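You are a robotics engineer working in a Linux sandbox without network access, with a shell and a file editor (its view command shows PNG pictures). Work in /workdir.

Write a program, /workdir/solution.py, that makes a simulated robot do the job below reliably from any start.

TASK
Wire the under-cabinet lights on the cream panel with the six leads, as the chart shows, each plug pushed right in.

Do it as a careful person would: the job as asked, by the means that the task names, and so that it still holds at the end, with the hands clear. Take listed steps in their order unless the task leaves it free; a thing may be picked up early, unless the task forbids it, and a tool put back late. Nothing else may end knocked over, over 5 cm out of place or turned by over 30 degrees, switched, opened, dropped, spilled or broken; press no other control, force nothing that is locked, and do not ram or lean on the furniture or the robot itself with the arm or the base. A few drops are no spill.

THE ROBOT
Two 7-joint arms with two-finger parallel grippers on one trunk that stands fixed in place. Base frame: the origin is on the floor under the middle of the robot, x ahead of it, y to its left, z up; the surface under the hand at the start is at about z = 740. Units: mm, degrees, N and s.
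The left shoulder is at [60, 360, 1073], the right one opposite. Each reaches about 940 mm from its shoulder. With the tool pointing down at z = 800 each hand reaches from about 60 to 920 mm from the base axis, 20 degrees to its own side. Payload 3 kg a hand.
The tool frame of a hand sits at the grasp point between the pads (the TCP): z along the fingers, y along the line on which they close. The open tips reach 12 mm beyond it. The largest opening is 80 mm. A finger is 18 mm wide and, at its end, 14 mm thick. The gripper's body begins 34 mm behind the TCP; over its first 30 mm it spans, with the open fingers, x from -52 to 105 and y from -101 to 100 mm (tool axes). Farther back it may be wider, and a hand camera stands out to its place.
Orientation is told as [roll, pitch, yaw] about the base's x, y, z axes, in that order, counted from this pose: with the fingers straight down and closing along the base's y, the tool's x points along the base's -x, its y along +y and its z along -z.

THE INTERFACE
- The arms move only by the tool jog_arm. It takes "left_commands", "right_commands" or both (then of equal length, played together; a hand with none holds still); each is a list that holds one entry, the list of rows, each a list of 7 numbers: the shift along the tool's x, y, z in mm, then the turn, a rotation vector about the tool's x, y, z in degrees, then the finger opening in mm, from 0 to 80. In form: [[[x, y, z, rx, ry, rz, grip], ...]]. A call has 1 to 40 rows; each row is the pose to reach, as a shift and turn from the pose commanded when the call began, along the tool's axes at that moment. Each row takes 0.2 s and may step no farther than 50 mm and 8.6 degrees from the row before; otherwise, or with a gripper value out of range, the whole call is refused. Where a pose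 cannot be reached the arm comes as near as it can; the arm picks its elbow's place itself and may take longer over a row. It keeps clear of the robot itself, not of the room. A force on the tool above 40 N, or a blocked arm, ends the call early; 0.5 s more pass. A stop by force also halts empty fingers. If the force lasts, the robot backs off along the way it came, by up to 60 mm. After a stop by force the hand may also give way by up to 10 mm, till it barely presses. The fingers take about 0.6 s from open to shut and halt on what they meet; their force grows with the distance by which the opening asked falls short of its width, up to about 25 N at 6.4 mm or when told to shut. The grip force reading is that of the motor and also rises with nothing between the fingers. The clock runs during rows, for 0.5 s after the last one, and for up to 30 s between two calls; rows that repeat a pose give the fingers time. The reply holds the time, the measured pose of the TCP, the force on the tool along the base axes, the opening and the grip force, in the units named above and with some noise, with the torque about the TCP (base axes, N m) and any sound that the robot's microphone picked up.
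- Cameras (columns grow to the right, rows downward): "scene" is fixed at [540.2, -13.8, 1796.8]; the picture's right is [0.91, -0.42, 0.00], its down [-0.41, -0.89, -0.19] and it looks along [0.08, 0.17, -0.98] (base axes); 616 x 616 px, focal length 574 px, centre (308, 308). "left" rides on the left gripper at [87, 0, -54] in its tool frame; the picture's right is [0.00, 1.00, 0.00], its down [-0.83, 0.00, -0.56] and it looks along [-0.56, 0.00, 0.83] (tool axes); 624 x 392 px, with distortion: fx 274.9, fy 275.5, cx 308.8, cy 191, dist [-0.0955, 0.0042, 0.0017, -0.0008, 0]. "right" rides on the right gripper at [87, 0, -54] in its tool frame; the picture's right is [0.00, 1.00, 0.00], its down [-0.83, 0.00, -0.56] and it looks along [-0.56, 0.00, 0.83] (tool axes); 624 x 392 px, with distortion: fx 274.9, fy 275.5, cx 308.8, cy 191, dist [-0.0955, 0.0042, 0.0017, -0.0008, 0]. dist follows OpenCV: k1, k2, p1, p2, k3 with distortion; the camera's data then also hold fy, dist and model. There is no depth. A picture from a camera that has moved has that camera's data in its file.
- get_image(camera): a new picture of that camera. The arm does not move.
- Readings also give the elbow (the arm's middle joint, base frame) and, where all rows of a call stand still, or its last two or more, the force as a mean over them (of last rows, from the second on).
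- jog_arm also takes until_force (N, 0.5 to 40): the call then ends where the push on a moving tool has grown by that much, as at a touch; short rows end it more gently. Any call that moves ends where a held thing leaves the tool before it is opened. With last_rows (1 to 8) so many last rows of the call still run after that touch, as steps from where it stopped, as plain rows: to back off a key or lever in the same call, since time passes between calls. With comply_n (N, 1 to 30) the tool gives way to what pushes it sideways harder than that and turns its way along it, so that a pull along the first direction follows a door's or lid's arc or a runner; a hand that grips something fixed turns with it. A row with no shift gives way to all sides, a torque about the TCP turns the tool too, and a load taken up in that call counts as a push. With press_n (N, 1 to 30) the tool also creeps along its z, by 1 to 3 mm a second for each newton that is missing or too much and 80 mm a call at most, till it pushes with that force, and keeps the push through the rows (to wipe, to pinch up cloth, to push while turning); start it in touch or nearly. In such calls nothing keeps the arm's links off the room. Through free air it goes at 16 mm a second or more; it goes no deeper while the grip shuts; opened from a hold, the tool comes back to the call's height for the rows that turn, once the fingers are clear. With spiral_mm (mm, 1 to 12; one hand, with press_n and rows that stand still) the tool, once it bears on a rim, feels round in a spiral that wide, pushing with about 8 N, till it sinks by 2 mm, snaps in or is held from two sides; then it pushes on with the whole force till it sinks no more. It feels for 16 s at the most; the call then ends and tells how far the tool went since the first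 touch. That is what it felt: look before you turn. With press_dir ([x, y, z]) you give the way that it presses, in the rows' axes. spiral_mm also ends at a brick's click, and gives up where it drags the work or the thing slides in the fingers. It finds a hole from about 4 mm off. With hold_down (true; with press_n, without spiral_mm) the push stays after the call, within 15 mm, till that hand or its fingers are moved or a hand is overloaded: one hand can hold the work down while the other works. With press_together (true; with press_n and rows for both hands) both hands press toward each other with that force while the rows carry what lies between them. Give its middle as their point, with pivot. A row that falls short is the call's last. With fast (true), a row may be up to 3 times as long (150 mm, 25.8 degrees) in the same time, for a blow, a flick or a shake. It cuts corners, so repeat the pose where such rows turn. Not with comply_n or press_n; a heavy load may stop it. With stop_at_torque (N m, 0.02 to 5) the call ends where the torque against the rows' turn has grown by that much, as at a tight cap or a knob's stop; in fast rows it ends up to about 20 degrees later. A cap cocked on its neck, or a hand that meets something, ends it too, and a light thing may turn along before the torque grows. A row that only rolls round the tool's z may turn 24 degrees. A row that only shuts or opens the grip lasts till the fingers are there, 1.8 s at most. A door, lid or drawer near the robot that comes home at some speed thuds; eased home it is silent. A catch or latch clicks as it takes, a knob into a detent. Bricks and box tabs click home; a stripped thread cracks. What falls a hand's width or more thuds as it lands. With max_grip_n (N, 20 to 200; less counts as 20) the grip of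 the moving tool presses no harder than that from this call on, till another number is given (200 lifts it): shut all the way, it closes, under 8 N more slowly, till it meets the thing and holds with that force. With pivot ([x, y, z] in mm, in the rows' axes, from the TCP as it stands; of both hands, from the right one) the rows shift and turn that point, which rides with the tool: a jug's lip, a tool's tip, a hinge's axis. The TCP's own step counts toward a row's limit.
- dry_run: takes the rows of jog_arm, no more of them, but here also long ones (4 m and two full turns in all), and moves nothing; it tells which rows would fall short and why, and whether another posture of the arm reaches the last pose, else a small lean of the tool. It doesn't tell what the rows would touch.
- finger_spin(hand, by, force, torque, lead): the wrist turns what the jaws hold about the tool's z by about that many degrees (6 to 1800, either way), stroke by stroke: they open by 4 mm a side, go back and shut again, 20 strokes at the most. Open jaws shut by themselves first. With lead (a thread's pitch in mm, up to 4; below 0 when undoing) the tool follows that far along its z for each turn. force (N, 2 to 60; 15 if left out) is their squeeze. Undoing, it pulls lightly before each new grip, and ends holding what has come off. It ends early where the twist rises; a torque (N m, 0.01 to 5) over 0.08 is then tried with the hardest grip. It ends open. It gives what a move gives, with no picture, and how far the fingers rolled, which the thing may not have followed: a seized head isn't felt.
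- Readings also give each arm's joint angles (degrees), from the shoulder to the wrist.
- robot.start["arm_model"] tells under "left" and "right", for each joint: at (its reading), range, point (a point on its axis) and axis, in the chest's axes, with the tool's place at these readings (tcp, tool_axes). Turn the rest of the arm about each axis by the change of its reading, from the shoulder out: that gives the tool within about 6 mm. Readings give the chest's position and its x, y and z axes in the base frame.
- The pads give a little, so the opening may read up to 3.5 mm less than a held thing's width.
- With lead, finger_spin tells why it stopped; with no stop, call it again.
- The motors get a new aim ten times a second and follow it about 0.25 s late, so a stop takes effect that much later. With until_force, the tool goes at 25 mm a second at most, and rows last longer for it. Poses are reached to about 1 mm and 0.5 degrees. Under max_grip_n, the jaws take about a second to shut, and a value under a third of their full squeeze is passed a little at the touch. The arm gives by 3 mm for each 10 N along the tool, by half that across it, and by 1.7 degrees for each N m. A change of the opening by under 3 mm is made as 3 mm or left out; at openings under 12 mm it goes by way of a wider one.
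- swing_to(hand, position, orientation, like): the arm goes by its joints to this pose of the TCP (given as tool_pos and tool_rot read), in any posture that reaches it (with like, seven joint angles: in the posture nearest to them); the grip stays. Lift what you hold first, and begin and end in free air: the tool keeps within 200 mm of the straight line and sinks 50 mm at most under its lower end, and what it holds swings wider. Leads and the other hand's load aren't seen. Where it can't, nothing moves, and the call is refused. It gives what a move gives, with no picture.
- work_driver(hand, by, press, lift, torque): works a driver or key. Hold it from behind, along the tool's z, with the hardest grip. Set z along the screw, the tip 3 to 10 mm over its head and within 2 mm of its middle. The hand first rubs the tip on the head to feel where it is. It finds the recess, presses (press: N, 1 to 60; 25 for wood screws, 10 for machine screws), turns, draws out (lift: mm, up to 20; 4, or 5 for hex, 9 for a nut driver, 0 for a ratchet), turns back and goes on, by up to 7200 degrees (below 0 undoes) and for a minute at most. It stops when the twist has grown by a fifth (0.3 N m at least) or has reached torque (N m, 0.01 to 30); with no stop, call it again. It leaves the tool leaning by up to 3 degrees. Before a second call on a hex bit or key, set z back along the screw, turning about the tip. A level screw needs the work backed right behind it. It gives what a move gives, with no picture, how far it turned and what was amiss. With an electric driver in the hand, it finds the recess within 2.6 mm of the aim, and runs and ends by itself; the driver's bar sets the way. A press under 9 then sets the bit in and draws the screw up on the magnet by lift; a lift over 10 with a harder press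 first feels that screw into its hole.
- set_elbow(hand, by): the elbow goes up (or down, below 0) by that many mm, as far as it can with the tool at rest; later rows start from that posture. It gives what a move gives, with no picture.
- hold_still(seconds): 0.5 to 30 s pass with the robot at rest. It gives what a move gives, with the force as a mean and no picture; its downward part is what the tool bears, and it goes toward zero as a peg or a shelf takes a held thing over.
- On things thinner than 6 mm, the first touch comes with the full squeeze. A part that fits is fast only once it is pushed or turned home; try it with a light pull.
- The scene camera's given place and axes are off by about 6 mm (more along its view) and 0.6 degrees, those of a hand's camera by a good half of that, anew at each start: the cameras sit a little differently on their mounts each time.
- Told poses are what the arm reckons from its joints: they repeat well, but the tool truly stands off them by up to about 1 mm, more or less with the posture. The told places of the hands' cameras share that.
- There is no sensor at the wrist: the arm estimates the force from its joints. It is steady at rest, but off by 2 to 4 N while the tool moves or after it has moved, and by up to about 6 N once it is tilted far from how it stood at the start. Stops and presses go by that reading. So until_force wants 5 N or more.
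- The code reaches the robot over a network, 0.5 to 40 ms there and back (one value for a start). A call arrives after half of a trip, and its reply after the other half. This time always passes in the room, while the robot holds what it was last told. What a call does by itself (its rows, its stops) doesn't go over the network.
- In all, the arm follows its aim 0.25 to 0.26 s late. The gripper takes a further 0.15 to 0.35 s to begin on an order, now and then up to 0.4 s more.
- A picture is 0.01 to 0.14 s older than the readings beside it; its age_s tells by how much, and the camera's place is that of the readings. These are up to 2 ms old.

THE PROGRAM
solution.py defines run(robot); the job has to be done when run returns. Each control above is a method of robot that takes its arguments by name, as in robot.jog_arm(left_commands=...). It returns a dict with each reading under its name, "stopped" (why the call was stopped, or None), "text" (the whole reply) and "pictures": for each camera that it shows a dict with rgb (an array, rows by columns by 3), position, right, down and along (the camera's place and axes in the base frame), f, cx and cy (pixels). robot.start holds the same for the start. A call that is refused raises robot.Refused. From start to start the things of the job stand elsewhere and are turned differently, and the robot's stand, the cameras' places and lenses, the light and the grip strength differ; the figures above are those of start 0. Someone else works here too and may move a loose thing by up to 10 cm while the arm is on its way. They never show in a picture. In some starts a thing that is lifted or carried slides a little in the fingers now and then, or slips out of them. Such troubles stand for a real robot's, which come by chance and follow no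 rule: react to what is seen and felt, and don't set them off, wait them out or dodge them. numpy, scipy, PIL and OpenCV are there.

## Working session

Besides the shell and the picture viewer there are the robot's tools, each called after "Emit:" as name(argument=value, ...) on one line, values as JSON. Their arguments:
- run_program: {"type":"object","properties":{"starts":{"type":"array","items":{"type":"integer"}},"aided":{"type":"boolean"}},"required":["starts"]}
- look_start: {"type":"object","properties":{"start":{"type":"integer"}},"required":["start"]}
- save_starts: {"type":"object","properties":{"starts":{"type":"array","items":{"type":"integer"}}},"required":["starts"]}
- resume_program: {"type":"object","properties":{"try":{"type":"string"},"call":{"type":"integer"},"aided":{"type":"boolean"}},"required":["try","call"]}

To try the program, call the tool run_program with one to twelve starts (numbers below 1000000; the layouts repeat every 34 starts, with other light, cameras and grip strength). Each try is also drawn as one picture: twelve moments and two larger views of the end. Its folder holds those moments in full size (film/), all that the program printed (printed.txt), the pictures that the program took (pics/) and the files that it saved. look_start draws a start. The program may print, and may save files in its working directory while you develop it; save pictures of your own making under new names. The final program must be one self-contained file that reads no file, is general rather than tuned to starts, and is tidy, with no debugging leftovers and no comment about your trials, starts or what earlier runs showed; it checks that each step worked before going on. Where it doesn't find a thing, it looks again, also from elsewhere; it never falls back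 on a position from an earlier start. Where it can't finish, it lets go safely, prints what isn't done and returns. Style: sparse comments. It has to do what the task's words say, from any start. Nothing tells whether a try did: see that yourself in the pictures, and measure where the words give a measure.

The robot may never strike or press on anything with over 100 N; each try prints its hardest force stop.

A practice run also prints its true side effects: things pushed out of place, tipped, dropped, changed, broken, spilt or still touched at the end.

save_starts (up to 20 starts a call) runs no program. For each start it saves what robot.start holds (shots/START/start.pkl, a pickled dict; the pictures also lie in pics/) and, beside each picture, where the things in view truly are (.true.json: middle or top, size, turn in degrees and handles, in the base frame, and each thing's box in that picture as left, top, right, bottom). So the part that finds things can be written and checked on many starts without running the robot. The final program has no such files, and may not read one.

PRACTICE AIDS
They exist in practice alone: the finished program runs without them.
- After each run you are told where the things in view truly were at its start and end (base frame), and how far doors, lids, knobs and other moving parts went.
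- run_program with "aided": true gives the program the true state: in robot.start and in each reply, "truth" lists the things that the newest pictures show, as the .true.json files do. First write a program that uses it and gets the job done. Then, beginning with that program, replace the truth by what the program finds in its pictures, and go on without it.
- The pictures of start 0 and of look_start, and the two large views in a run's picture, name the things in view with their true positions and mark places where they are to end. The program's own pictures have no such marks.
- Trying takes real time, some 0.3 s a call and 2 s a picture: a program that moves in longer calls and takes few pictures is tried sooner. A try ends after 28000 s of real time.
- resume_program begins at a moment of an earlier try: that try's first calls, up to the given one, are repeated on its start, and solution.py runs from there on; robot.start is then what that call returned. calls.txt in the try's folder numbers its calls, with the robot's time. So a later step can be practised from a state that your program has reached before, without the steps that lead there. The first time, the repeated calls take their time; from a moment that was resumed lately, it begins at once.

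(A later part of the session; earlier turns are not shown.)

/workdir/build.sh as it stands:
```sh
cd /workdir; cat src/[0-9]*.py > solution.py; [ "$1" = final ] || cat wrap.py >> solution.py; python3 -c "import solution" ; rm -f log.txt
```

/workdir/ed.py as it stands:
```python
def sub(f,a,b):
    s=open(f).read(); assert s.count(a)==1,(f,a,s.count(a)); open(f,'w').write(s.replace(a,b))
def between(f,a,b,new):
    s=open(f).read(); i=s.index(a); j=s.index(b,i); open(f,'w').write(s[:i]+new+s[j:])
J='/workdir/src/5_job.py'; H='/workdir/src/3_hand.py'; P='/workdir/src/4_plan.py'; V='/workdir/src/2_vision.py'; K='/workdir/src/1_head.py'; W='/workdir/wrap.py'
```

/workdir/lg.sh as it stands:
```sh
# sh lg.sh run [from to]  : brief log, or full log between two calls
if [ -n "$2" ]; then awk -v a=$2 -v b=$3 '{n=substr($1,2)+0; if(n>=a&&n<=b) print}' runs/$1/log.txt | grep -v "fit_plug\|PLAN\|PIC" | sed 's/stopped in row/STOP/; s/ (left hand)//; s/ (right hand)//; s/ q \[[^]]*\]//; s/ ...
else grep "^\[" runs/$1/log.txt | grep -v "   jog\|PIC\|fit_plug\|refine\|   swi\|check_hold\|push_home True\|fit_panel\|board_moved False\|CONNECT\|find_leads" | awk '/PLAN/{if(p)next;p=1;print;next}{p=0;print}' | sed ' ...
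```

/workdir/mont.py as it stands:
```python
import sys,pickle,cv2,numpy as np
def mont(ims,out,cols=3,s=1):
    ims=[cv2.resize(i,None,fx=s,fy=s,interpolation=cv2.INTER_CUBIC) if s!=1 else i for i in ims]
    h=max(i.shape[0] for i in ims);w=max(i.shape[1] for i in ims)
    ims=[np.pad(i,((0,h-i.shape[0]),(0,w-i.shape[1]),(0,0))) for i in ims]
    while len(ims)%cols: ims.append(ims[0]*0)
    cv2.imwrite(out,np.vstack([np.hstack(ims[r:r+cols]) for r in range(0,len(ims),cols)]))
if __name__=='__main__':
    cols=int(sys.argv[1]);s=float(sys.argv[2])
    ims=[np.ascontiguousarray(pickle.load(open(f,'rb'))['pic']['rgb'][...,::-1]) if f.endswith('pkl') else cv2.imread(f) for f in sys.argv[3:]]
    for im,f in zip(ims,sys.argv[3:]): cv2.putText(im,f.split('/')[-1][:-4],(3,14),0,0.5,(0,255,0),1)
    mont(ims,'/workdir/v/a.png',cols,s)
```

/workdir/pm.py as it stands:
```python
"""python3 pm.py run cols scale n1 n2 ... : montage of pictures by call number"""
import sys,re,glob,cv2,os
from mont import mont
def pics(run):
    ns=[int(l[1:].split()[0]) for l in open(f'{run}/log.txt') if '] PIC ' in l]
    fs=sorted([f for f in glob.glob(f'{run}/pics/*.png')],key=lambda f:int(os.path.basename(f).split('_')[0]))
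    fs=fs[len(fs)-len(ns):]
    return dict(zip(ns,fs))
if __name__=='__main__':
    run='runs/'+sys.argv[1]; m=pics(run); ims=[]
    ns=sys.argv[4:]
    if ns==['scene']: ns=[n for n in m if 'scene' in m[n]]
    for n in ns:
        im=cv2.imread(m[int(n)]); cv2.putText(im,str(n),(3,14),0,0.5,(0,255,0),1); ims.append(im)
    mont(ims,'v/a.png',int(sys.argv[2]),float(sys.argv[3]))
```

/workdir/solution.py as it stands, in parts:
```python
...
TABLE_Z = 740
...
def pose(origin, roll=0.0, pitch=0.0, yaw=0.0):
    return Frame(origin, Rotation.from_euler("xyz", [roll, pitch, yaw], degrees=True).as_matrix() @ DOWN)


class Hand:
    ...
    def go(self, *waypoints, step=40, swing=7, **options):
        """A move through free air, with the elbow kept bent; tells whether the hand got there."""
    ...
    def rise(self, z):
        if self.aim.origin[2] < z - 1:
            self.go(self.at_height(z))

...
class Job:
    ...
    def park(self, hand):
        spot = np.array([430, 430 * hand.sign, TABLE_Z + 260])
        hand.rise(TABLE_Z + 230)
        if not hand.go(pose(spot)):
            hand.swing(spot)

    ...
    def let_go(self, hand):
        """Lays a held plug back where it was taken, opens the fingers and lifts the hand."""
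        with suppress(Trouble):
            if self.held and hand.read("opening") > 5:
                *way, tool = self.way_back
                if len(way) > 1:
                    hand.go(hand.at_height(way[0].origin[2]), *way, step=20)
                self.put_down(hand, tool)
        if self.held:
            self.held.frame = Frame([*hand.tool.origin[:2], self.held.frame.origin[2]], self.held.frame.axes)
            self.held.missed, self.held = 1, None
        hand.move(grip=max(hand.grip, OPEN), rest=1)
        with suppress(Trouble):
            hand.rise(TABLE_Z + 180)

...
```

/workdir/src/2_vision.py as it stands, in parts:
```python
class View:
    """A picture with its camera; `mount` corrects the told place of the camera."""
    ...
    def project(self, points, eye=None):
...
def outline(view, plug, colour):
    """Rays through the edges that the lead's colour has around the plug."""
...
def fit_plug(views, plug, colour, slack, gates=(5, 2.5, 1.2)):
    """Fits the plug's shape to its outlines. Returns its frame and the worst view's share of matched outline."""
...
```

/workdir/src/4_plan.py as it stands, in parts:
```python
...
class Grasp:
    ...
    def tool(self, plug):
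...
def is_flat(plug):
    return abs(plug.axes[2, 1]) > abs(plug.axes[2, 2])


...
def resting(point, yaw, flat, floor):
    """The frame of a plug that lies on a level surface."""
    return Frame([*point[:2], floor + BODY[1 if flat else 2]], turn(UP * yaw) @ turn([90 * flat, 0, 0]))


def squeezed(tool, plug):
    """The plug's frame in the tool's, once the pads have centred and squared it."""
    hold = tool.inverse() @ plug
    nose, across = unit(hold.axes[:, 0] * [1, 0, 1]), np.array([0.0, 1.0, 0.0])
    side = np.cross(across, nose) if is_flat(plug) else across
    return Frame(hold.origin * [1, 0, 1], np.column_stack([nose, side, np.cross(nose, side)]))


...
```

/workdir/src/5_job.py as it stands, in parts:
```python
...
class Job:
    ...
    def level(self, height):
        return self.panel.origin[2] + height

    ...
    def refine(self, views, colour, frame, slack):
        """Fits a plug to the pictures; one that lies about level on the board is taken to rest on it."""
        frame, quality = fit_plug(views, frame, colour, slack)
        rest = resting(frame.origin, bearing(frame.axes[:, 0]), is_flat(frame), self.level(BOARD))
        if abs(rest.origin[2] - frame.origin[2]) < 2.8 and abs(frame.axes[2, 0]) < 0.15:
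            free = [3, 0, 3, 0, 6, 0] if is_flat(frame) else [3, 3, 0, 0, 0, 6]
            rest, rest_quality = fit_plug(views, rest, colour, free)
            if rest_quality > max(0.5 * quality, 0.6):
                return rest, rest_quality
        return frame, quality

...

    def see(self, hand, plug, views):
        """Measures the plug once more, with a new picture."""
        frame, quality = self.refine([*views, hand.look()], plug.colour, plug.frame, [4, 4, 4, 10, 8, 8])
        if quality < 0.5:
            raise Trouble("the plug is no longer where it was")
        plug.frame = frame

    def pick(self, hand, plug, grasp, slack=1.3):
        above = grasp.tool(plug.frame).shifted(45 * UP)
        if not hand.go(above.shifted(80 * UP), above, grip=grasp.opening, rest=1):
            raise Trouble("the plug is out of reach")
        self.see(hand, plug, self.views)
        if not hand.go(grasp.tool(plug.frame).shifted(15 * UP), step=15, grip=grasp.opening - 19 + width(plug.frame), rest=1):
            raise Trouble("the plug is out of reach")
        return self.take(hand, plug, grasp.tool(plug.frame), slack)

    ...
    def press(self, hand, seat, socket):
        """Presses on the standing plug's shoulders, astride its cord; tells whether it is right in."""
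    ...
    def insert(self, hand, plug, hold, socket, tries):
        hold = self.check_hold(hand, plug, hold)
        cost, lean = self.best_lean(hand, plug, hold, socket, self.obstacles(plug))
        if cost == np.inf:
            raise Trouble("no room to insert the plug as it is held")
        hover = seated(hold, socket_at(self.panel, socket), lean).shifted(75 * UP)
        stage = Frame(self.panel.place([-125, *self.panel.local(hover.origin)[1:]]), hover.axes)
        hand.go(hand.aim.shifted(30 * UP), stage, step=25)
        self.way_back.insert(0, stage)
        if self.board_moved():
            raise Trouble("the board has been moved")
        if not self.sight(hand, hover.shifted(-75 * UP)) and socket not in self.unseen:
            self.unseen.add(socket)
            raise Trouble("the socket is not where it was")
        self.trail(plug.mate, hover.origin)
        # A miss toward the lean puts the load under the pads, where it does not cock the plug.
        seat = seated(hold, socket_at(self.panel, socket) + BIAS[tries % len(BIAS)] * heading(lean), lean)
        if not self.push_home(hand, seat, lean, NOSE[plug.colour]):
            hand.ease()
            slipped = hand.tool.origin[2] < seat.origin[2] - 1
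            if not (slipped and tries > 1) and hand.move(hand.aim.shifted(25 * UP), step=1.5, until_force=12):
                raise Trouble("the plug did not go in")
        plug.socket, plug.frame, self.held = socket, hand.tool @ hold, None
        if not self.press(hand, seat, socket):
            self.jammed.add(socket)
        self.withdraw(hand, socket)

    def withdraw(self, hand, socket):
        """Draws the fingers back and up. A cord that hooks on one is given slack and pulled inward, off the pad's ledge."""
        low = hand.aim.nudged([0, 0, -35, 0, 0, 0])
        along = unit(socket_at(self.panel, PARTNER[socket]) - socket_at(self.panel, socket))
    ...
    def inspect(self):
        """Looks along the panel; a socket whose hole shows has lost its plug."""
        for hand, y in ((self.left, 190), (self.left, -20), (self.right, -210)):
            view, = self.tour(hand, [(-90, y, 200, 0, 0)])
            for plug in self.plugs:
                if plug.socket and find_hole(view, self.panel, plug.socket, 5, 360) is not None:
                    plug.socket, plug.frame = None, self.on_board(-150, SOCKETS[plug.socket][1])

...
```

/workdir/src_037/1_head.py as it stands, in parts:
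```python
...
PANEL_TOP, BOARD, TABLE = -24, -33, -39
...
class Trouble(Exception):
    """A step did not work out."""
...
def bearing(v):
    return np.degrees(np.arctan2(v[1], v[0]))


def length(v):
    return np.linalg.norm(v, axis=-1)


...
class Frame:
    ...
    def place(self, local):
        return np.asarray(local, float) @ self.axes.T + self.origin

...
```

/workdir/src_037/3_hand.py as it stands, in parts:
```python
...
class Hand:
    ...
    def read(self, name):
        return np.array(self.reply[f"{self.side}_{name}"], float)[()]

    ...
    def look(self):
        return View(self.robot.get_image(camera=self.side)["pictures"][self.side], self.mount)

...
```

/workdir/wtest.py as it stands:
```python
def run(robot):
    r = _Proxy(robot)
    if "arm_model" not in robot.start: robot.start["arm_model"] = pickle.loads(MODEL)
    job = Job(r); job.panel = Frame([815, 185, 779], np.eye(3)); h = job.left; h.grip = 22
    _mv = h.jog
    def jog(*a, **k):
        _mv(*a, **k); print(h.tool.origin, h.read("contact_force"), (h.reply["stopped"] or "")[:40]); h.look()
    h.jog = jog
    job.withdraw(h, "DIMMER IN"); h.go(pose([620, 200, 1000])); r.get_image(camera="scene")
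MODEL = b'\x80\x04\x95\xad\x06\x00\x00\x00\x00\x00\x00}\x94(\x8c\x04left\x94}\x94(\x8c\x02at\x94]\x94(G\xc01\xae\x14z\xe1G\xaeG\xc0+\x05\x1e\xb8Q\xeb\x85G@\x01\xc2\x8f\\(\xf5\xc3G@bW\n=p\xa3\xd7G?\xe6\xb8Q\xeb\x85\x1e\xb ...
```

View /workdir/v/a.png

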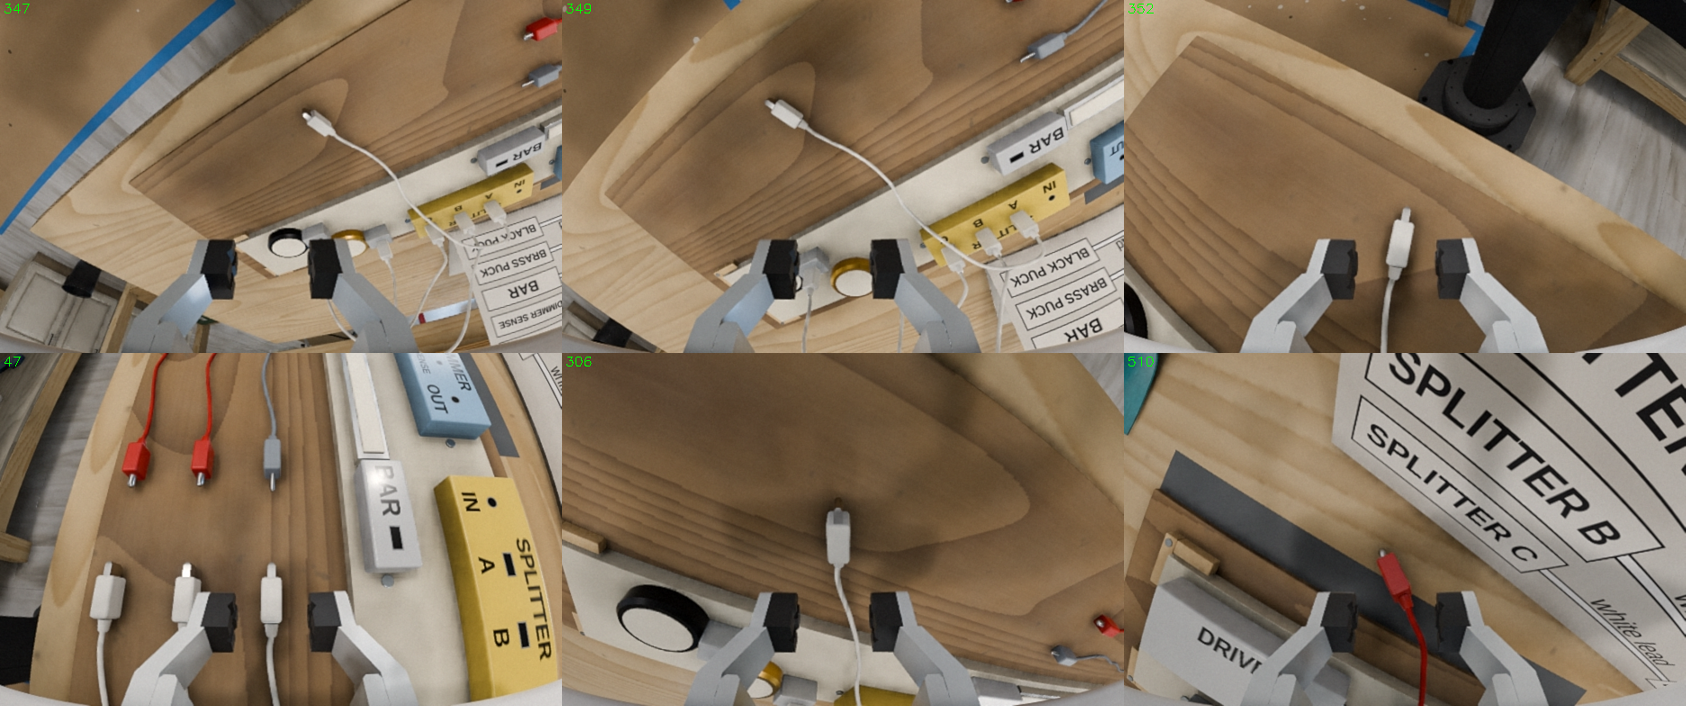

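```bash
cd /workdir && cat > dbg.py <<'E'
import pickle,sys,glob,json
exec(''.join(open(f).read() for f in sorted(glob.glob('src/[0-9]*.py'))))
from PIL import Image
from pm import pics
np.set_printoptions(suppress=True,precision=2,linewidth=200)
def load(f):
    j=json.load(open(f[:-4]+'.json')); j['rgb']=np.array(Image.open(f).convert('RGB')); return j
def mounts(ev,m):
    out={}
    for e in ev:
        if e[0]=='panel' and len(e[1])>3 and np.any(e[3]): out['left' if 'left' in m[e[1][0]] else 'right']=e[3]
    return out
if __name__=='__main__':
    run='runs/'+sys.argv[1]; m=pics(run); ev=pickle.load(open(run+'/ev.pkl','rb')); M=mounts(ev,m); ims=[]
    for n in map(int,sys.argv[2:]):
        e=[e for e in ev if e[0]=='fit' and e[1][-1]==n and len(e[1])==3][0]
        views=[View(load(m[k]),M['left' if 'left' in m[k] else 'right']) for k in e[1]]
        g=Frame(*e[3]); f,q=fit_plug(views,g,e[2],[4,4,4,10,8,8])
        print(n,e[2],g.origin,f.origin,q,[round(fit_plug([v],f,e[2],[1e-3]*6)[1],2) for v in views],[round(fit_plug([v],f,e[2],[4,4,.1,1,1,8])[1],2) for v in views])
        for v in views:
            c=v.project(f.origin).astype(int); s=5; R=36
            crop=lambda im: cv2.resize(cv2.getRectSubPix(im,(2*R+1,2*R+1),tuple(map(float,c))),None,fx=s,fy=s,interpolation=cv2.INTER_CUBIC)
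            im=crop(v.rgb.astype(np.uint8)[...,::-1].copy())
            for p in v.project(v.eye.origin+100*outline(v,f,e[2])): cv2.circle(im,tuple(((p-c+R+.5)*s).astype(int).tolist()),1,(0,255,0),-1)
            for p in v.project(f.place(list(itertools.product((-12.3,12.3),(-5.3,5.3),(-7.3,7.3))))): cv2.circle(im,tuple(((p-c+R+.5)*s).astype(int).tolist()),2,(0,0,255),-1)
            ims.append(im)
    from mont import mont; mont(ims,'v/a.png',3,0.9)
E
python3 dbg.py 038_start123 47 306 352
```

```text
47 white [674.56 128.73 753.56] [673.86 128.99 754.29] 0.26983741144032275 [np.float64(1.13), np.float64(0.27), np.float64(1.3)] [np.float64(1.19), np.float64(1.25), np.float64(1.3)]
306 white [639.2  -48.54 753.97] [638.86 -47.88 754.84] 0.019898518730984586 [np.float64(1.17), np.float64(0.02), np.float64(1.35)] [np.float64(1.19), np.float64(1.17), np.float64(1.35)]
352 white [601.66   3.11 753.97] [601.26   4.1  756.91] 0.8929735612539886 [np.float64(0.89), np.float64(1.07), np.float64(1.28)] [np.float64(1.05), np.float64(1.05), np.float64(1.29)]
```

View /workdir/v/a.png

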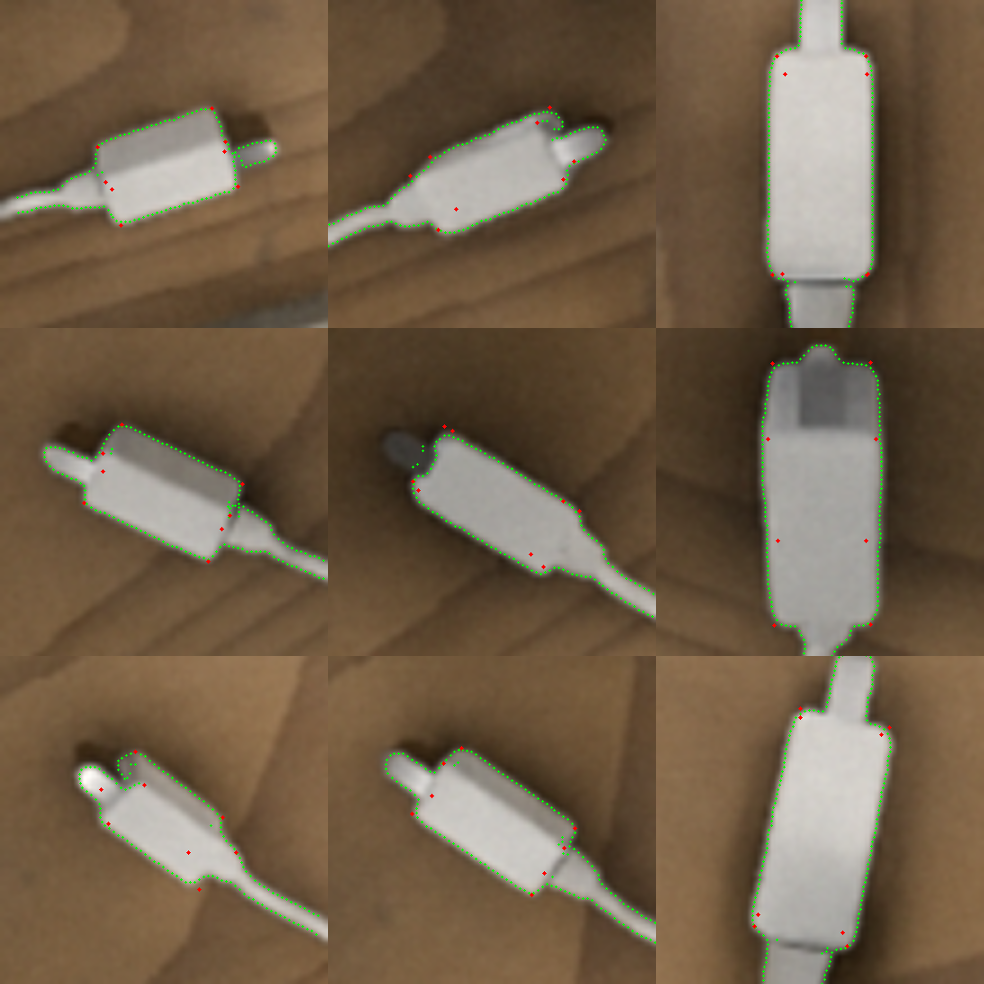

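```bash
cd /workdir && cat > seest.py <<'E'
from dbg import *
from multiprocessing import Pool
def one(run):
    try: m=pics(run); ev=pickle.load(open(run+'/ev.pkl','rb'))
    except Exception: return []
    M=mounts(ev,m); T={e[1]:e[4] for e in ev if e[0]=='pic'}; out=[]; done=set()
    pz={('left' if 'left' in m[e[1][0]] else 'right'):e[2][0][2] for e in ev if e[0]=='panel' and len(e[1])>3 and np.any(e[3])}
    for e in ev:
        if e[0]=='fit' and len(e[1])==3 and e[1][-1] not in done and T.get(e[1][-1]):
            n=e[1][-1]; done.add(n); side='left' if 'left' in m[n] else 'right'
            g=Frame(*e[3]); c=[t for t in T[n] if 'plug' in t['name']]
            t=min(c,key=lambda t:length(np.array(t['centre'])-g.origin))
            if length(np.array(t['centre'])-g.origin)>9: continue
            views=[View(load(m[k]),M[side]) for k in e[1]]
            job=Job.__new__(Job); job.panel=Frame([815,135,pz[side]],np.eye(3))
            f,q=job.refine(views,e[2],g,[4,4,4,10,8,8])
            free=[3,0,3,0,6,0] if is_flat(g) else [3,3,0,0,0,6]
            rest0=resting(g.origin,bearing(g.axes[:,0]),is_flat(g),job.level(BOARD))
            was=abs(g.axes[2,0])<1e-6
            r3,q3=fit_plug(views,rest0,e[2],free); r1,q1=fit_plug(views[-1:],rest0,e[2],free)
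            out.append(dict(run=run,n=n,col=e[2],truth=np.array(t['centre']),tilt=t['tilt'],g=g.origin,was=was,f=f.origin,q=q,snap=abs(f.axes[2,0])<1e-6,r3=r3.origin,q3=q3,r1=r1.origin,q1=q1,nose=g.axes[:,0],flat=is_flat(g),el=f.axes[2,0]))
    return out
if __name__=='__main__':
    runs=sorted(glob.glob('runs/03[1-8]*'))
    with Pool(4) as P: R=[r for o in P.map(one,runs) for r in o]
    pickle.dump(R,open('see.pkl','wb')); print(len(R))
E
time python3 seest.py && python3 - <<'E'
import pickle,numpy as np
np.set_printoptions(suppress=True,precision=1,linewidth=200)
R=pickle.load(open('/workdir/see.pkl','rb'))
W=[r for r in R if r['was']]
print('was resting',len(W),'of',len(R),'then snapped',sum(r['snap'] for r in W),'rejected',sum(r['q']<.5 for r in W), 'rejected all', sum(r['q']<.5 for r in R))
for r in W:
    if not r['snap'] or r['q']<.5: print(r['run'][5:],r['n'],r['col'],r['truth'],r['tilt'],'f',r['f']-r['truth'],round(r['q'],2),'el',round(np.degrees(r['el'])),'r1',r['r1']-r['truth'],round(r['q1'],2),'q3',round(r['q3'],2))
S=[r for r in W if r['snap'] and r['q']>=.5]
for k in ('g','f','r1'):
    d=np.array([[ (r[k]-r['truth'])@r['nose'], (r[k]-r['truth'])@np.cross([0,0,1],r['nose']), (r[k]-r['truth'])[2]] for r in S]); print(k,np.round(d.mean(0),2).tolist(),np.round(d.std(0),2).tolist(),np.abs(d-d.mean(0)).max(0))
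print('q1 low', np.percentile([r['q1'] for r in S],[0,1,5,50]))
E
```

```text
667
was resting 542 of 667 then snapped 474 rejected 4 rejected all 13
031_start24 565 grey [679. 165. 754.] 90 f [2.  0.9 1.3] 0.71 el -2 r1 [2.1 1.2 0.3] 1.24 q3 0.52
031_start25 259 white [587.  -4. 755.] 92 f [ 0.1 -0.9  1.9] 1.11 el -1 r1 [-0.7 -1.1 -0.1] 0.9 q3 0.17
031_start25 494 red [630. 204. 753.] 86 f [-0.5  0.4 -0.5] 1.1 el -4 r1 [-0.2  0.6 -2.2] 1.24 q3 0.3
031_start26 315 red [623. 511. 754.] 90 f [-1.5 -1.9  1.3] 1.11 el -2 r1 [-1.7 -1.7  0.1] 1.29 q3 0.44
031_start26 370 red [584.  61. 752.] 90 f [ 0.1 -0.3  1.3] 0.92 el 0 r1 [0.3 0.1 0.1] 1.27 q3 0.46
031_start26 443 red [637. 237. 754.] 90 f [ 0.4 -0.1  1.5] 0.61 el -2 r1 [1.1 0.6 0.1] 1.27 q3 0.5
031_start27 432 red [639. 289. 754.] 90 f [ 0.7 -0.7  1.4] 0.99 el 0 r1 [ 0.8 -0.5 -0.5] 1.27 q3 0.21
031_start30 259 white [640. -95. 754.] 90 f [-1.3  0.1  1.4] 0.67 el -1 r1 [-0.6  0.5  0.1] 1.37 q3 0.28
031_start30 274 white [577.   1. 754.] 90 f [-0.8  0.3  3.1] 0.86 el 0 r1 [-0.6  0.5  0.1] 1.29 q3 0.45
031_start32 401 red [570. 511. 754.] 90 f [-0.1 -2.5  0.1] 1.09 el -3 r1 [-0.3 -2.2 -0.9] 1.29 q3 0.21
031_start33 304 red [622. 511. 754.] 90 f [ 0.3 -1.1  1.5] 1.13 el -2 r1 [ 0.1 -1.   0. ] 1.27 q3 0.23
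031_start33 452 grey [674. 513. 754.] 90 f [-0.1 -2.6  2. ] 1.12 el 1 r1 [-0.4 -3.2  0. ] 1.2 q3 0.16
033_start100 321 red [622. 510. 754.] 90 f [-0.2 -1.6 -0.4] 1.14 el -3 r1 [-0.3 -1.1 -1.4] 1.27 q3 0.35
033_start102 309 red [622. 511. 754.] 90 f [ 0.2 -2.1  0.7] 1.11 el -1 r1 [ 0.  -1.9  0.1] 1.29 q3 0.48
033_start103 285 white [575.  12. 754.] 90 f [0.5 1.  2.4] 1.06 el 1 r1 [ 0.7  0.8 -0.7] 1.27 q3 0.49
033_start103 339 white [584. -12. 754.] 90 f [0.7 0.2 0.8] 0.98 el -2 r1 [ 0.6  0.1 -0.7] 1.26 q3 0.53
033_start103 491 red [636. 236. 754.] 90 f [1.4 0.8 0.2] 0.9 el -3 r1 [ 1.5  1.1 -0.7] 1.23 q3 0.49
033_start105 432 red [635. 237. 754.] 90 f [-0.   0.7 -0.5] 0.77 el -2 r1 [ 0.3  1.2 -0.4] 1.28 q3 0.58
033_start107 522 grey [677. 177. 754.] 90 f [0.7 4.  0.9] 1.2 el -1 r1 [ 0.8  4.4 -0.5] 1.38 q3 0.62
033_start107 538 grey [606. 183. 754.] 90 f [1.5 3.2 0.8] 0.75 el -2 r1 [ 1.3  3.4 -0.5] 1.29 q3 0.59
033_start108 315 red [622. 511. 754.] 90 f [-0.1 -1.7  1.3] 1.07 el -3 r1 [-0.4 -1.2 -0.4] 1.28 q3 0.19
033_start109 312 red [622. 511. 754.] 90 f [ 0.9 -3.1  1.7] 1.08 el 0 r1 [ 0.7 -3.3  0.4] 1.29 q3 0.41
033_start109 387 red [570. 511. 754.] 90 f [ 1.1 -3.5  2. ] 1.05 el 0 r1 [ 0.8 -3.6  0.4] 1.31 q3 0.2
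033_start111 346 red [623. 554. 754.] 90 f [ 1.3 -1.8  1.4] 1.13 el 0 r1 [ 1.2 -2.   0.2] 1.27 q3 0.33
033_start111 566 grey [677. 229. 754.] 90 f [1.2 2.4 1.6] 1.21 el -1 r1 [1.3 2.9 0.2] 1.37 q3 0.42
034_start113 257 white [570.  80. 754.] 90 f [-0.6 -1.7  0.7] 0.89 el -4 r1 [-0.5 -0.8 -1.3] 1.32 q3 0.46
034_start113 296 white [640. -96. 754.] 90 f [-0.5 -1.8  0.5] 1.19 el -1 r1 [ 0.5 -1.1 -1.3] 1.33 q3 0.36
034_start113 311 white [576.   2. 754.] 90 f [ 0.2 -1.9  0.2] 0.97 el 0 r1 [ 1.  -1.7 -1.3] 1.29 q3 0.44
034_start113 338 white [610. 135. 752.] 90 f [ 0.3 -2.9 -0.2] 0.97 el 3 r1 [ 0.8 -2.9 -1.3] 1.31 q3 0.29
034_start113 478 red [570. 511. 754.] 90 f [-0.1 -2.6  0.1] 0.81 el -4 r1 [-0.5 -1.7 -1.3] 1.3 q3 0.56
034_start113 513 red [636. 236. 754.] 90 f [ 0.  -1.9 -0. ] 0.78 el -3 r1 [ 0.5 -1.5 -1.3] 1.23 q3 0.19
034_start116 58 white [674. 177. 754.] 90 f [-1.7  1.   0.2] 0.08 el 3 r1 [-2.4  3.2 -3.5] 1.34 q3 0.04
034_start116 266 white [614.  81. 752.] 90 f [ 0.3 -0.5 -1.5] 0.98 el -2 r1 [ 0.3 -0.5 -3.5] 1.28 q3 0.05
034_start117 240 white [632. 199. 755.] 84 f [ 0.3 -2.1 -0.1] 0.98 el -9 r1 [ 0.8 -2.7 -1.1] 1.47 q3 1.02
034_start117 288 white [585. -90. 754.] 87 f [1.1 0.6 2.4] 1.01 el -4 r1 [ 0.8  0.9 -1.7] 0.45 q3 0.58
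034_start119 281 white [641. -92. 754.] 90 f [-0.1 -0.7  0.7] 0.06 el 0 r1 [ 0.3 -0.2 -0.2] 1.36 q3 0.06
035_start116 329 red [622. 511. 754.] 90 f [-1.1 -2.7 -1.2] 1.13 el -3 r1 [-1.3 -2.2 -2.9] 1.28 q3 0.09
035_start117 610 grey [605. 185. 754.] 90 f [1.8 1.2 0.9] 0.59 el 0 r1 [ 1.6  1.3 -0.1] 1.3 q3 0.57
036_start112 260 white [ 663. -144.  754.] 90 f [-1.4 -0.3  1.2] 1.3 el -1 r1 [-0.8  0.5 -0.2] 1.34 q3 0.46
036_start113 639 red [622. 511. 754.] 90 f [-0.3 -2.1  0.1] 1.12 el -2 r1 [-0.5 -1.9 -0.7] 1.3 q3 0.56
036_start114 429 red [623. 128. 752.] 90 f [1.1 0.  0.7] 1.03 el -3 r1 [ 1.5  0.2 -0.8] 1.26 q3 0.23
036_start115 194 white [587. -54. 756.] 96 f [-2.   0.5  0.4] 1.14 el 10 r1 [-3.5  0.3 -1.9] 1.07 q3 0.8
036_start115 670 white [588.  19. 752.] 90 f [0.6 0.6 0.8] 0.76 el 0 r1 [0.8 1.  0.2] 1.31 q3 0.65
036_start117 474 red [607. 453. 754.] 80 f [ 0.4 -2.6 -0.3] 1.09 el -9 r1 [ 0.5 -4.5 -2.1] 1.22 q3 0.73
036_start117 614 red [601. 116. 752.] 90 f [ 0.1 -0.5  1.5] 0.96 el 4 r1 [ 1.   0.2 -0.1] 1.23 q3 0.17
036_start117 703 red [681. 139. 752.] 90 f [ 0.6 -0.3  0.8] 0.93 el 1 r1 [ 0.6 -0.1 -0.1] 1.19 q3 0.3
036_start117 789 red [586.  42. 753.] 93 f [ 1.3 -1.4  0.4] 0.88 el 5 r1 [ 2.2 -1.  -1.1] 1.26 q3 0.48
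036_start117 805 red [595.  16. 752.] 90 f [ 1.1 -1.2  1.4] 0.76 el -1 r1 [ 1.1 -0.7 -0.1] 1.26 q3 0.12
036_start118 180 white [ 666. -146.  755.] 86 f [-1.3  1.5  0.8] 1.04 el -4 r1 [-0.4  2.4 -1.3] 1.34 q3 0.16
036_start119 289 white [ 618. -114.  754.] 90 f [-0.5 -1.   1.7] 0.51 el 1 r1 [-0.1 -0.  -0.5] 1.33 q3 0.2
036_start120 83 white [622.  80. 754.] 90 f [-0.1  0.1 -2.3] 0.9 el 0 r1 [ 0.3  0.1 -0.9] 1.28 q3 0.42
036_start120 334 white [ 661. -167.  752.] 90 f [0.3 1.1 0.5] 1.25 el 3 r1 [-0.   1.1 -0.9] 1.27 q3 0.21
037_start121 557 red [624. 460. 754.] 90 f [-0.9 -0.2  0.1] 0.9 el -2 r1 [-1.4  0.  -0.8] 1.13 q3 0.51
037_start123 311 white [616. -16. 754.] 90 f [0.  0.5 0.1] 0.94 el -4 r1 [-0.3  0.4 -0.8] 1.28 q3 0.32
037_start123 361 red [622. 561. 754.] 90 f [-0.6 -1.7  0.3] 1.08 el -2 r1 [-0.8 -1.1 -0.8] 1.3 q3 0.09
037_start123 441 red [570. 561. 754.] 90 f [-0.3 -2.   0.3] 1.14 el -3 r1 [-0.5 -1.6 -0.8] 1.32 q3 0.32
037_start123 512 red [625. 445. 756.] 82 f [-1.  -1.3 -0.5] 1.17 el -8 r1 [-1.1 -0.3 -2.8] 1.3 q3 0.19
037_start123 680 grey [673. 214. 754.] 89 f [1.8 2.2 0.5] 0.6 el -2 r1 [ 1.7  2.7 -0.8] 1.33 q3 0.56
037_start123 737 grey [603. 458. 755.] 85 f [ 1.1 -3.4 -0.4] 1.13 el -6 r1 [ 0.7 -2.7 -1.8] 1.22 q3 0.54
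038_start123 306 white [639. -48. 754.] 90 f [-0.1  0.1  0.8] 0.02 el 0 r1 [ 0.7  0.7 -0.4] 1.36 q3 0.42
038_start123 335 white [616. -17. 754.] 90 f [-0.1 -0.6  2. ] 1.11 el 1 r1 [ 1.1  0.1 -0.4] 1.35 q3 0.35
038_start123 352 white [601.   4. 754.] 90 f [0.3 0.1 2.9] 0.89 el -1 r1 [ 0.6  0.4 -0.4] 1.28 q3 0.01
038_start123 394 red [622. 561. 754.] 90 f [-0.2 -2.2  1. ] 1.12 el -2 r1 [-0.4 -1.9 -0.4] 1.27 q3 0.05
038_start123 441 red [642. 186. 753.] 87 f [ 0.1 -0.6  1.4] 0.55 el -1 r1 [ 0.5 -0.3 -1.4] 1.16 q3 0.07
038_start123 479 red [570. 560. 754.] 90 f [ 0.1 -2.   1.3] 1.12 el -1 r1 [-0.1 -1.7 -0.4] 1.31 q3 0.19
038_start123 529 red [636. 286. 755.] 87 f [ 0.3 -1.   0.6] 0.9 el 5 r1 [ 1.6  0.1 -1.4] 1.36 q3 0.42
038_start123 606 red [623. 443. 753.] 96 f [ 0.4 -2.1  0.7] 1.05 el 6 r1 [ 0.1 -2.1 -1.4] 1.15 q3 0.31
038_start125 574 red [622. 511. 754.] 90 f [-0.9 -1.4  0.2] 0.15 el -2 r1 [-1.3 -1.  -0.6] 1.27 q3 0.12
g [-1.25, 0.12, -0.28] [1.35, 0.86, 0.57] [3.7 3.  3.4]
f [-1.24, 0.09, -0.31] [1.34, 0.82, 0.58] [3.8 2.9 3.2]
r1 [-1.29, 0.07, -0.31] [1.39, 0.83, 0.58] [4.2 2.9 3.2]
q1 low [0.9 1.2 1.2 1.3]
real	1m28.761s
user	2m24.644s
sys	0m3.023s
```

```bash
cd /workdir && python3 - <<'E'
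from ed import *
sub(P,'''def squeezed(tool, plug):''','''def in_plane(plug):
    """The slack of a fit that keeps a resting plug on its surface."""
    return [3, 0, 3, 0, 6, 0] if is_flat(plug) else [3, 3, 0, 0, 0, 6]


def squeezed(tool, plug):''')
sub(J,'''            free = [3, 0, 3, 0, 6, 0] if is_flat(frame) else [3, 3, 0, 0, 0, 6]
            rest, rest_quality = fit_plug(views, rest, colour, free)
''','''            rest, rest_quality = fit_plug(views, rest, colour, in_plane(rest))
''')
between(J,'    def see(','    def pick(','''    def see(self, hand, plug):
        """Measures the plug once more, from close by; for one that rests on the board the new picture is enough."""
        view = hand.look()
        frame, quality = self.refine([*self.views, view], plug.colour, plug.frame, [4, 4, 4, 10, 8, 8])
        if abs(plug.frame.axes[2, 0]) < 1e-6 and (quality < 0.5 or abs(frame.axes[2, 0]) < 0.09):
            frame, quality = fit_plug([view], plug.frame, plug.colour, in_plane(plug.frame))
        if quality < 0.5:
            raise Trouble("the plug is no longer where it was")
        plug.frame = frame

''')
sub(J,'self.see(hand, plug, self.views)','self.see(hand, plug)')
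sub(J,'''            slipped = hand.tool.origin[2] < seat.origin[2] - 1
''','''            off = hand.tool.origin - seat.origin
            slipped = off[2] < -1 and length(off[:2]) < 7
''')
sub(J,'''        if not self.press(hand, seat, socket):
            self.jammed.add(socket)
        self.withdraw(hand, socket)
''','''        self.home[socket] = False
        self.home[socket] = self.press(hand, seat, socket)
        self.withdraw(hand, socket)
        if not self.home[socket]:
            self.inspect()
''')
sub(J,'''        self.home[socket] = False
        self.home[socket] = self.press(hand, seat, socket)
        self.withdraw(hand, socket)
        if not self.home[socket]:
''','''        self.jammed.add(socket)
        if self.press(hand, seat, socket):
            self.jammed.remove(socket)
        self.withdraw(hand, socket)
        if socket in self.jammed:
''')
E
sh lg.sh 038_start121 302 316 | grep -v "refine\|fit_plug" | cut -c1-120; python3 - <<'E'
import pickle, numpy as np
ev = pickle.load(open("/workdir/runs/038_start121/ev.pkl", "rb"))
for e in ev:
    if e[0]=="pic" and e[4] and 245<e[1]<320:
        print(e[1], e[2], [t["centre"] for t in e[4] if t["name"]=="white lamp plug" and abs(t["centre"][0]-570)>2 and abs(t["centre"][0]-622)>2])
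E
python3 pm.py 038_start121 3 0.8 255 256 259 261 $(grep "PIC scene" runs/038_start121/log.txt | sed 's/^\[\([0-9]*\).*/\1/' | awk '$1>302' | head -1)
```

```text
[302 420s] jog l 2 [646.4, 89.3, 764.7] [0.1, 40.2, 172.8] F [1.4, 0.2, 1.6] o 27.2 
[303 421s] jog l 2 [646.4, 89.3, 764.6] [0.1, 40.2, 172.8] F [1.3, 0.3, 1.4] o 30.2 
[304 423s] jog l 4 [646.5, 90.2, 920.1] [0.0, 40.0, 172.8] F [1.5, 1.1, 1.4] o 30.2 
[305 424s] jog l 2 [645.8, 89.8, 968.7] [0.0, 40.0, 172.7] F [1.6, 0.4, 0.3] o 30.2 
[306 428s] jog l 20 [491.2, 332.1, 991.9] [-0.2, 11.3, -53.3] F [2.9, 0.1, 0.7] o 30.2 
[307 430s] jog l 8 [429.8, 429.4, 1000.0] [-0.3, 0.1, 0.2] F [1.8, -0.1, 1.4] o 30.2 thud, thud, thud, thud 
[308 430s] board_moved False [800.6 138. 779. ] -0.63 (0.2)
[309 433s] swi l 0 {'hand': 'left', 'position': [620.0, 200.0, 1000.0], 'orientation': [0, 0, 0], 'like': [15.9332354951
[310 435s] jog l 5 [638.6, 145.3, 929.0] [0.1, -7.0, -24.8] F [1.3, -1.2, 0.9] o 30.2 
[312 436s] jog l 4 [654.9, 39.8, 910.6] [-0.1, 6.0, -24.3] F [0.5, -0.1, 1.1] o 30.2 
[314 436s] board_moved False [800.6 138. 779. ] -0.63 (0.2)
[315 438s] jog l 1 [654.6, 38.9, 920.3] [-0.1, 6.0, -24.3] F [1.7, 0.4, 1.1] o 30.2 
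[316 440s] jog l 5 [611.1, 192.8, 929.3] [0.0, -7.1, -21.1] F [1.9, 0.5, 1.5] o 30.2 
247 left []
248 scene [[654.0, 88.0, 752.0], [674.0, -209.0, 754.0]]
251 left [[654.0, 88.0, 752.0], [674.0, -209.0, 754.0]]
256 left [[655.0, 89.0, 791.0], [676.0, -204.0, 753.0]]
259 scene [[702.0, 14.0, 866.0], [694.0, -175.0, 755.0]]
261 left [[815.0, 13.0, 868.0], [705.0, -177.0, 754.0]]
263 left [[814.0, 14.0, 832.0], [705.0, -177.0, 754.0]]
297 left [[816.0, 21.0, 820.0], [709.0, -171.0, 752.0]]
308 scene [[506.0, 336.0, 18.0], [362.0, 480.0, 8.0]]
311 left [[361.0, 482.0, 8.0]]
313 left [[361.0, 482.0, 8.0]]
314 scene [[361.0, 482.0, 8.0]]
317 left [[361.0, 482.0, 8.0]]
319 left [[361.0, 482.0, 8.0]]Traceback (most recent call last):
  File "/workdir/pm.py", line 14, in <module>
    im=cv2.imread(m[int(n)]); cv2.putText(im,str(n),(3,14),0,0.5,(0,255,0),1); ims.append(im)
                  ~^^^^^^^^
KeyError: 255
```

View /workdir/v/a.png

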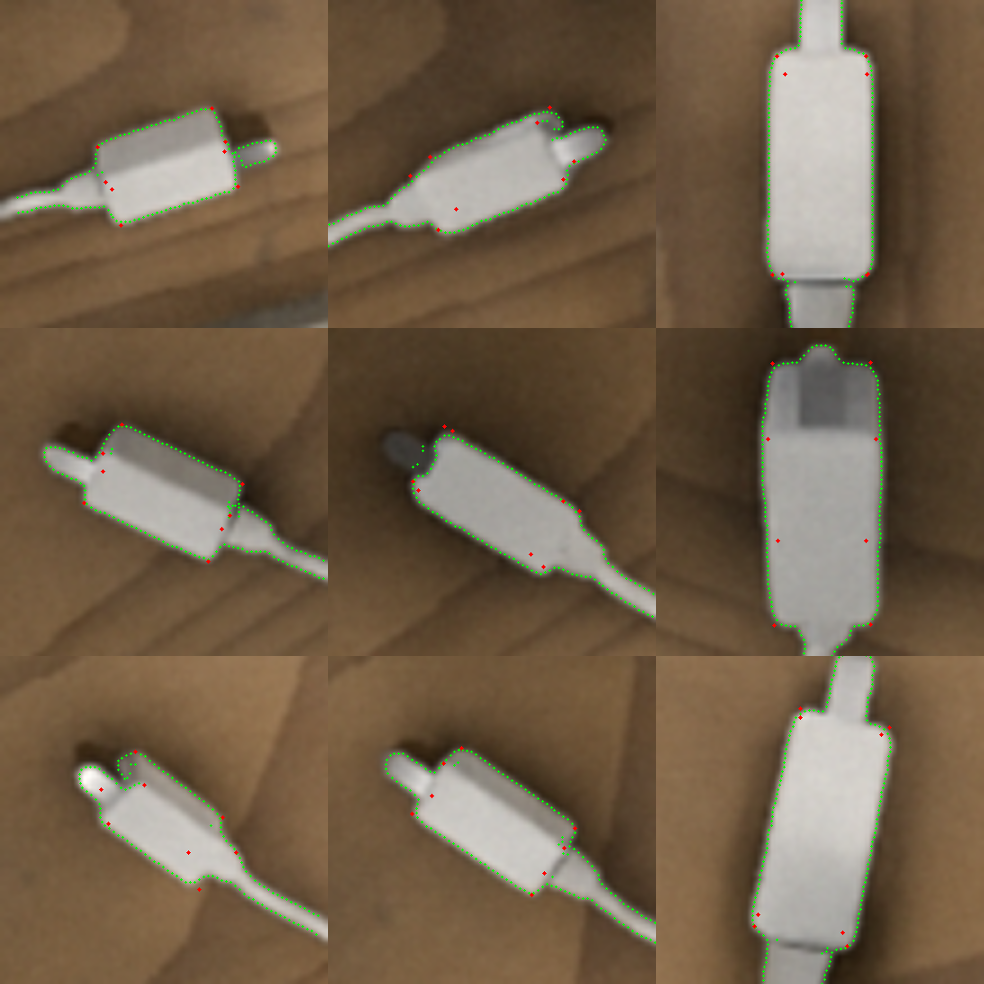

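```bash
cd /workdir && python3 - <<'E'
from ed import *
sub(J,'''        with suppress(Trouble):
            hand.rise(TABLE_Z + 180)

    def choose''','''        with suppress(Trouble):
            hand.rise(TABLE_Z + 180)
            hand.go(pose(hand.aim.origin), grip=80, rest=3)  # a cord that hangs on a finger comes off over the board

    def choose''')
s=open('wtest.py').read()
open('wtest2.py','w').write(s.replace('job.withdraw(h, "DIMMER IN"); h.go(pose([620, 200, 1000]))','h.grip = 30; job.let_go(h); job.park(h)'))
E
sh build.sh && cat wtest2.py >> solution.py && python3 -c "import solution"
```

```text
(no output)
```

Emit:
resume_program(try="038_start121", call=302)

```text
start 121: the program ran to its end; ended at 434 s after 13 calls; force stops 0; side effects: none; picture: runs/042_start121/film.png
truly, at the start (base frame, mm): red supply lead middle [570.0, 345.0, 749.0]; red supply plug middle [570.0, 511.0, 754.0], turned -75.0 degrees; red supply plug middle [570.0, 179.0, 754.0], turned -52.0 degrees; red supply lead middle [622.0, 345.0, 749.0]; red supply plug middle [622.0, 511.0, 754.0], turned -75.0 degrees; red supply plug middle [622.0, 179.0, 754.0], turned -53.0 degrees; grey sensor lead middle [674.0, 345.0, 749.0]; grey sensor plug middle [674.0, 513.0, 754.0], turned -79.0 degrees; grey sensor plug middle [674.0, 177.0, 754.0], turned -57.0 degrees; white lamp lead middle [570.0, -85.0, 749.0]; white lamp plug middle [570.0, 80.0, 754.0], turned -71.0 degrees; white lamp plug middle [570.0, -250.0, 754.0], turned -59.0 degrees; white lamp lead middle [622.0, -85.0, 749.0]; white lamp plug middle [622.0, 80.0, 754.0], turned -71.0 degrees; white lamp plug middle [622.0, -250.0, 754.0], turned -59.0 degrees; white lamp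 lead middle [674.0, -85.0, 749.0]
truly, at the end (base frame, mm): red supply lead middle [570.0, 345.0, 749.0]; red supply plug middle [570.0, 511.0, 754.0], turned -82.0 degrees; red supply plug middle [570.0, 179.0, 754.0], turned 176.0 degrees; red supply lead middle [622.0, 345.0, 749.0]; red supply plug middle [622.0, 511.0, 754.0], turned -82.0 degrees; red supply plug middle [622.0, 179.0, 754.0], turned -76.0 degrees; grey sensor lead middle [674.0, 345.0, 749.0]; grey sensor plug middle [674.0, 513.0, 754.0], turned -101.0 degrees; grey sensor plug middle [674.0, 177.0, 754.0], turned -79.0 degrees; white lamp lead middle [570.0, -85.0, 749.0]; white lamp plug middle [570.0, 80.0, 754.0], turned -151.0 degrees; white lamp plug middle [570.0, -251.0, 754.0], turned -78.0 degrees; white lamp lead middle [622.0, -85.0, 749.0]; white lamp plug middle [620.0, 81.0, 754.0], turned 16.0 degrees; white lamp plug middle [622.0, -250.0, 754.0], turned -31.0 degrees; white lamp lead middle [598.0, 87.0, 775.0]
[646.6  89.4 764.8] [1.3 0.3 1.4] 
[646.4  89.6 917.7] [1.8 1.1 1.4] 
[646.5  89.5 918.6] [ 2.1 -0.2  1.1] 
[646.4  89.6 918.4] [ 1.6 -1.5  1. ] 
[646.4  89.9 970.1] [1.7 0.  0.6] 
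[429.4 430.1 999.8] [2.2 0.4 1.7]
```

```bash
cd /workdir && grep "PIC" runs/042_start121/log.txt | tr '\n' ' '; python3 pm.py 042_start121 3 0.8 $(grep "PIC" runs/042_start121/log.txt | sed 's/^\[\([0-9]*\).*/\1/' | tail -6)
```

```text
[2 421s] PIC left [4 423s] PIC left [6 427s] PIC left [8 430s] PIC left [10 431s] PIC left [12 434s] PIC left [13 434s] PIC scene 
```

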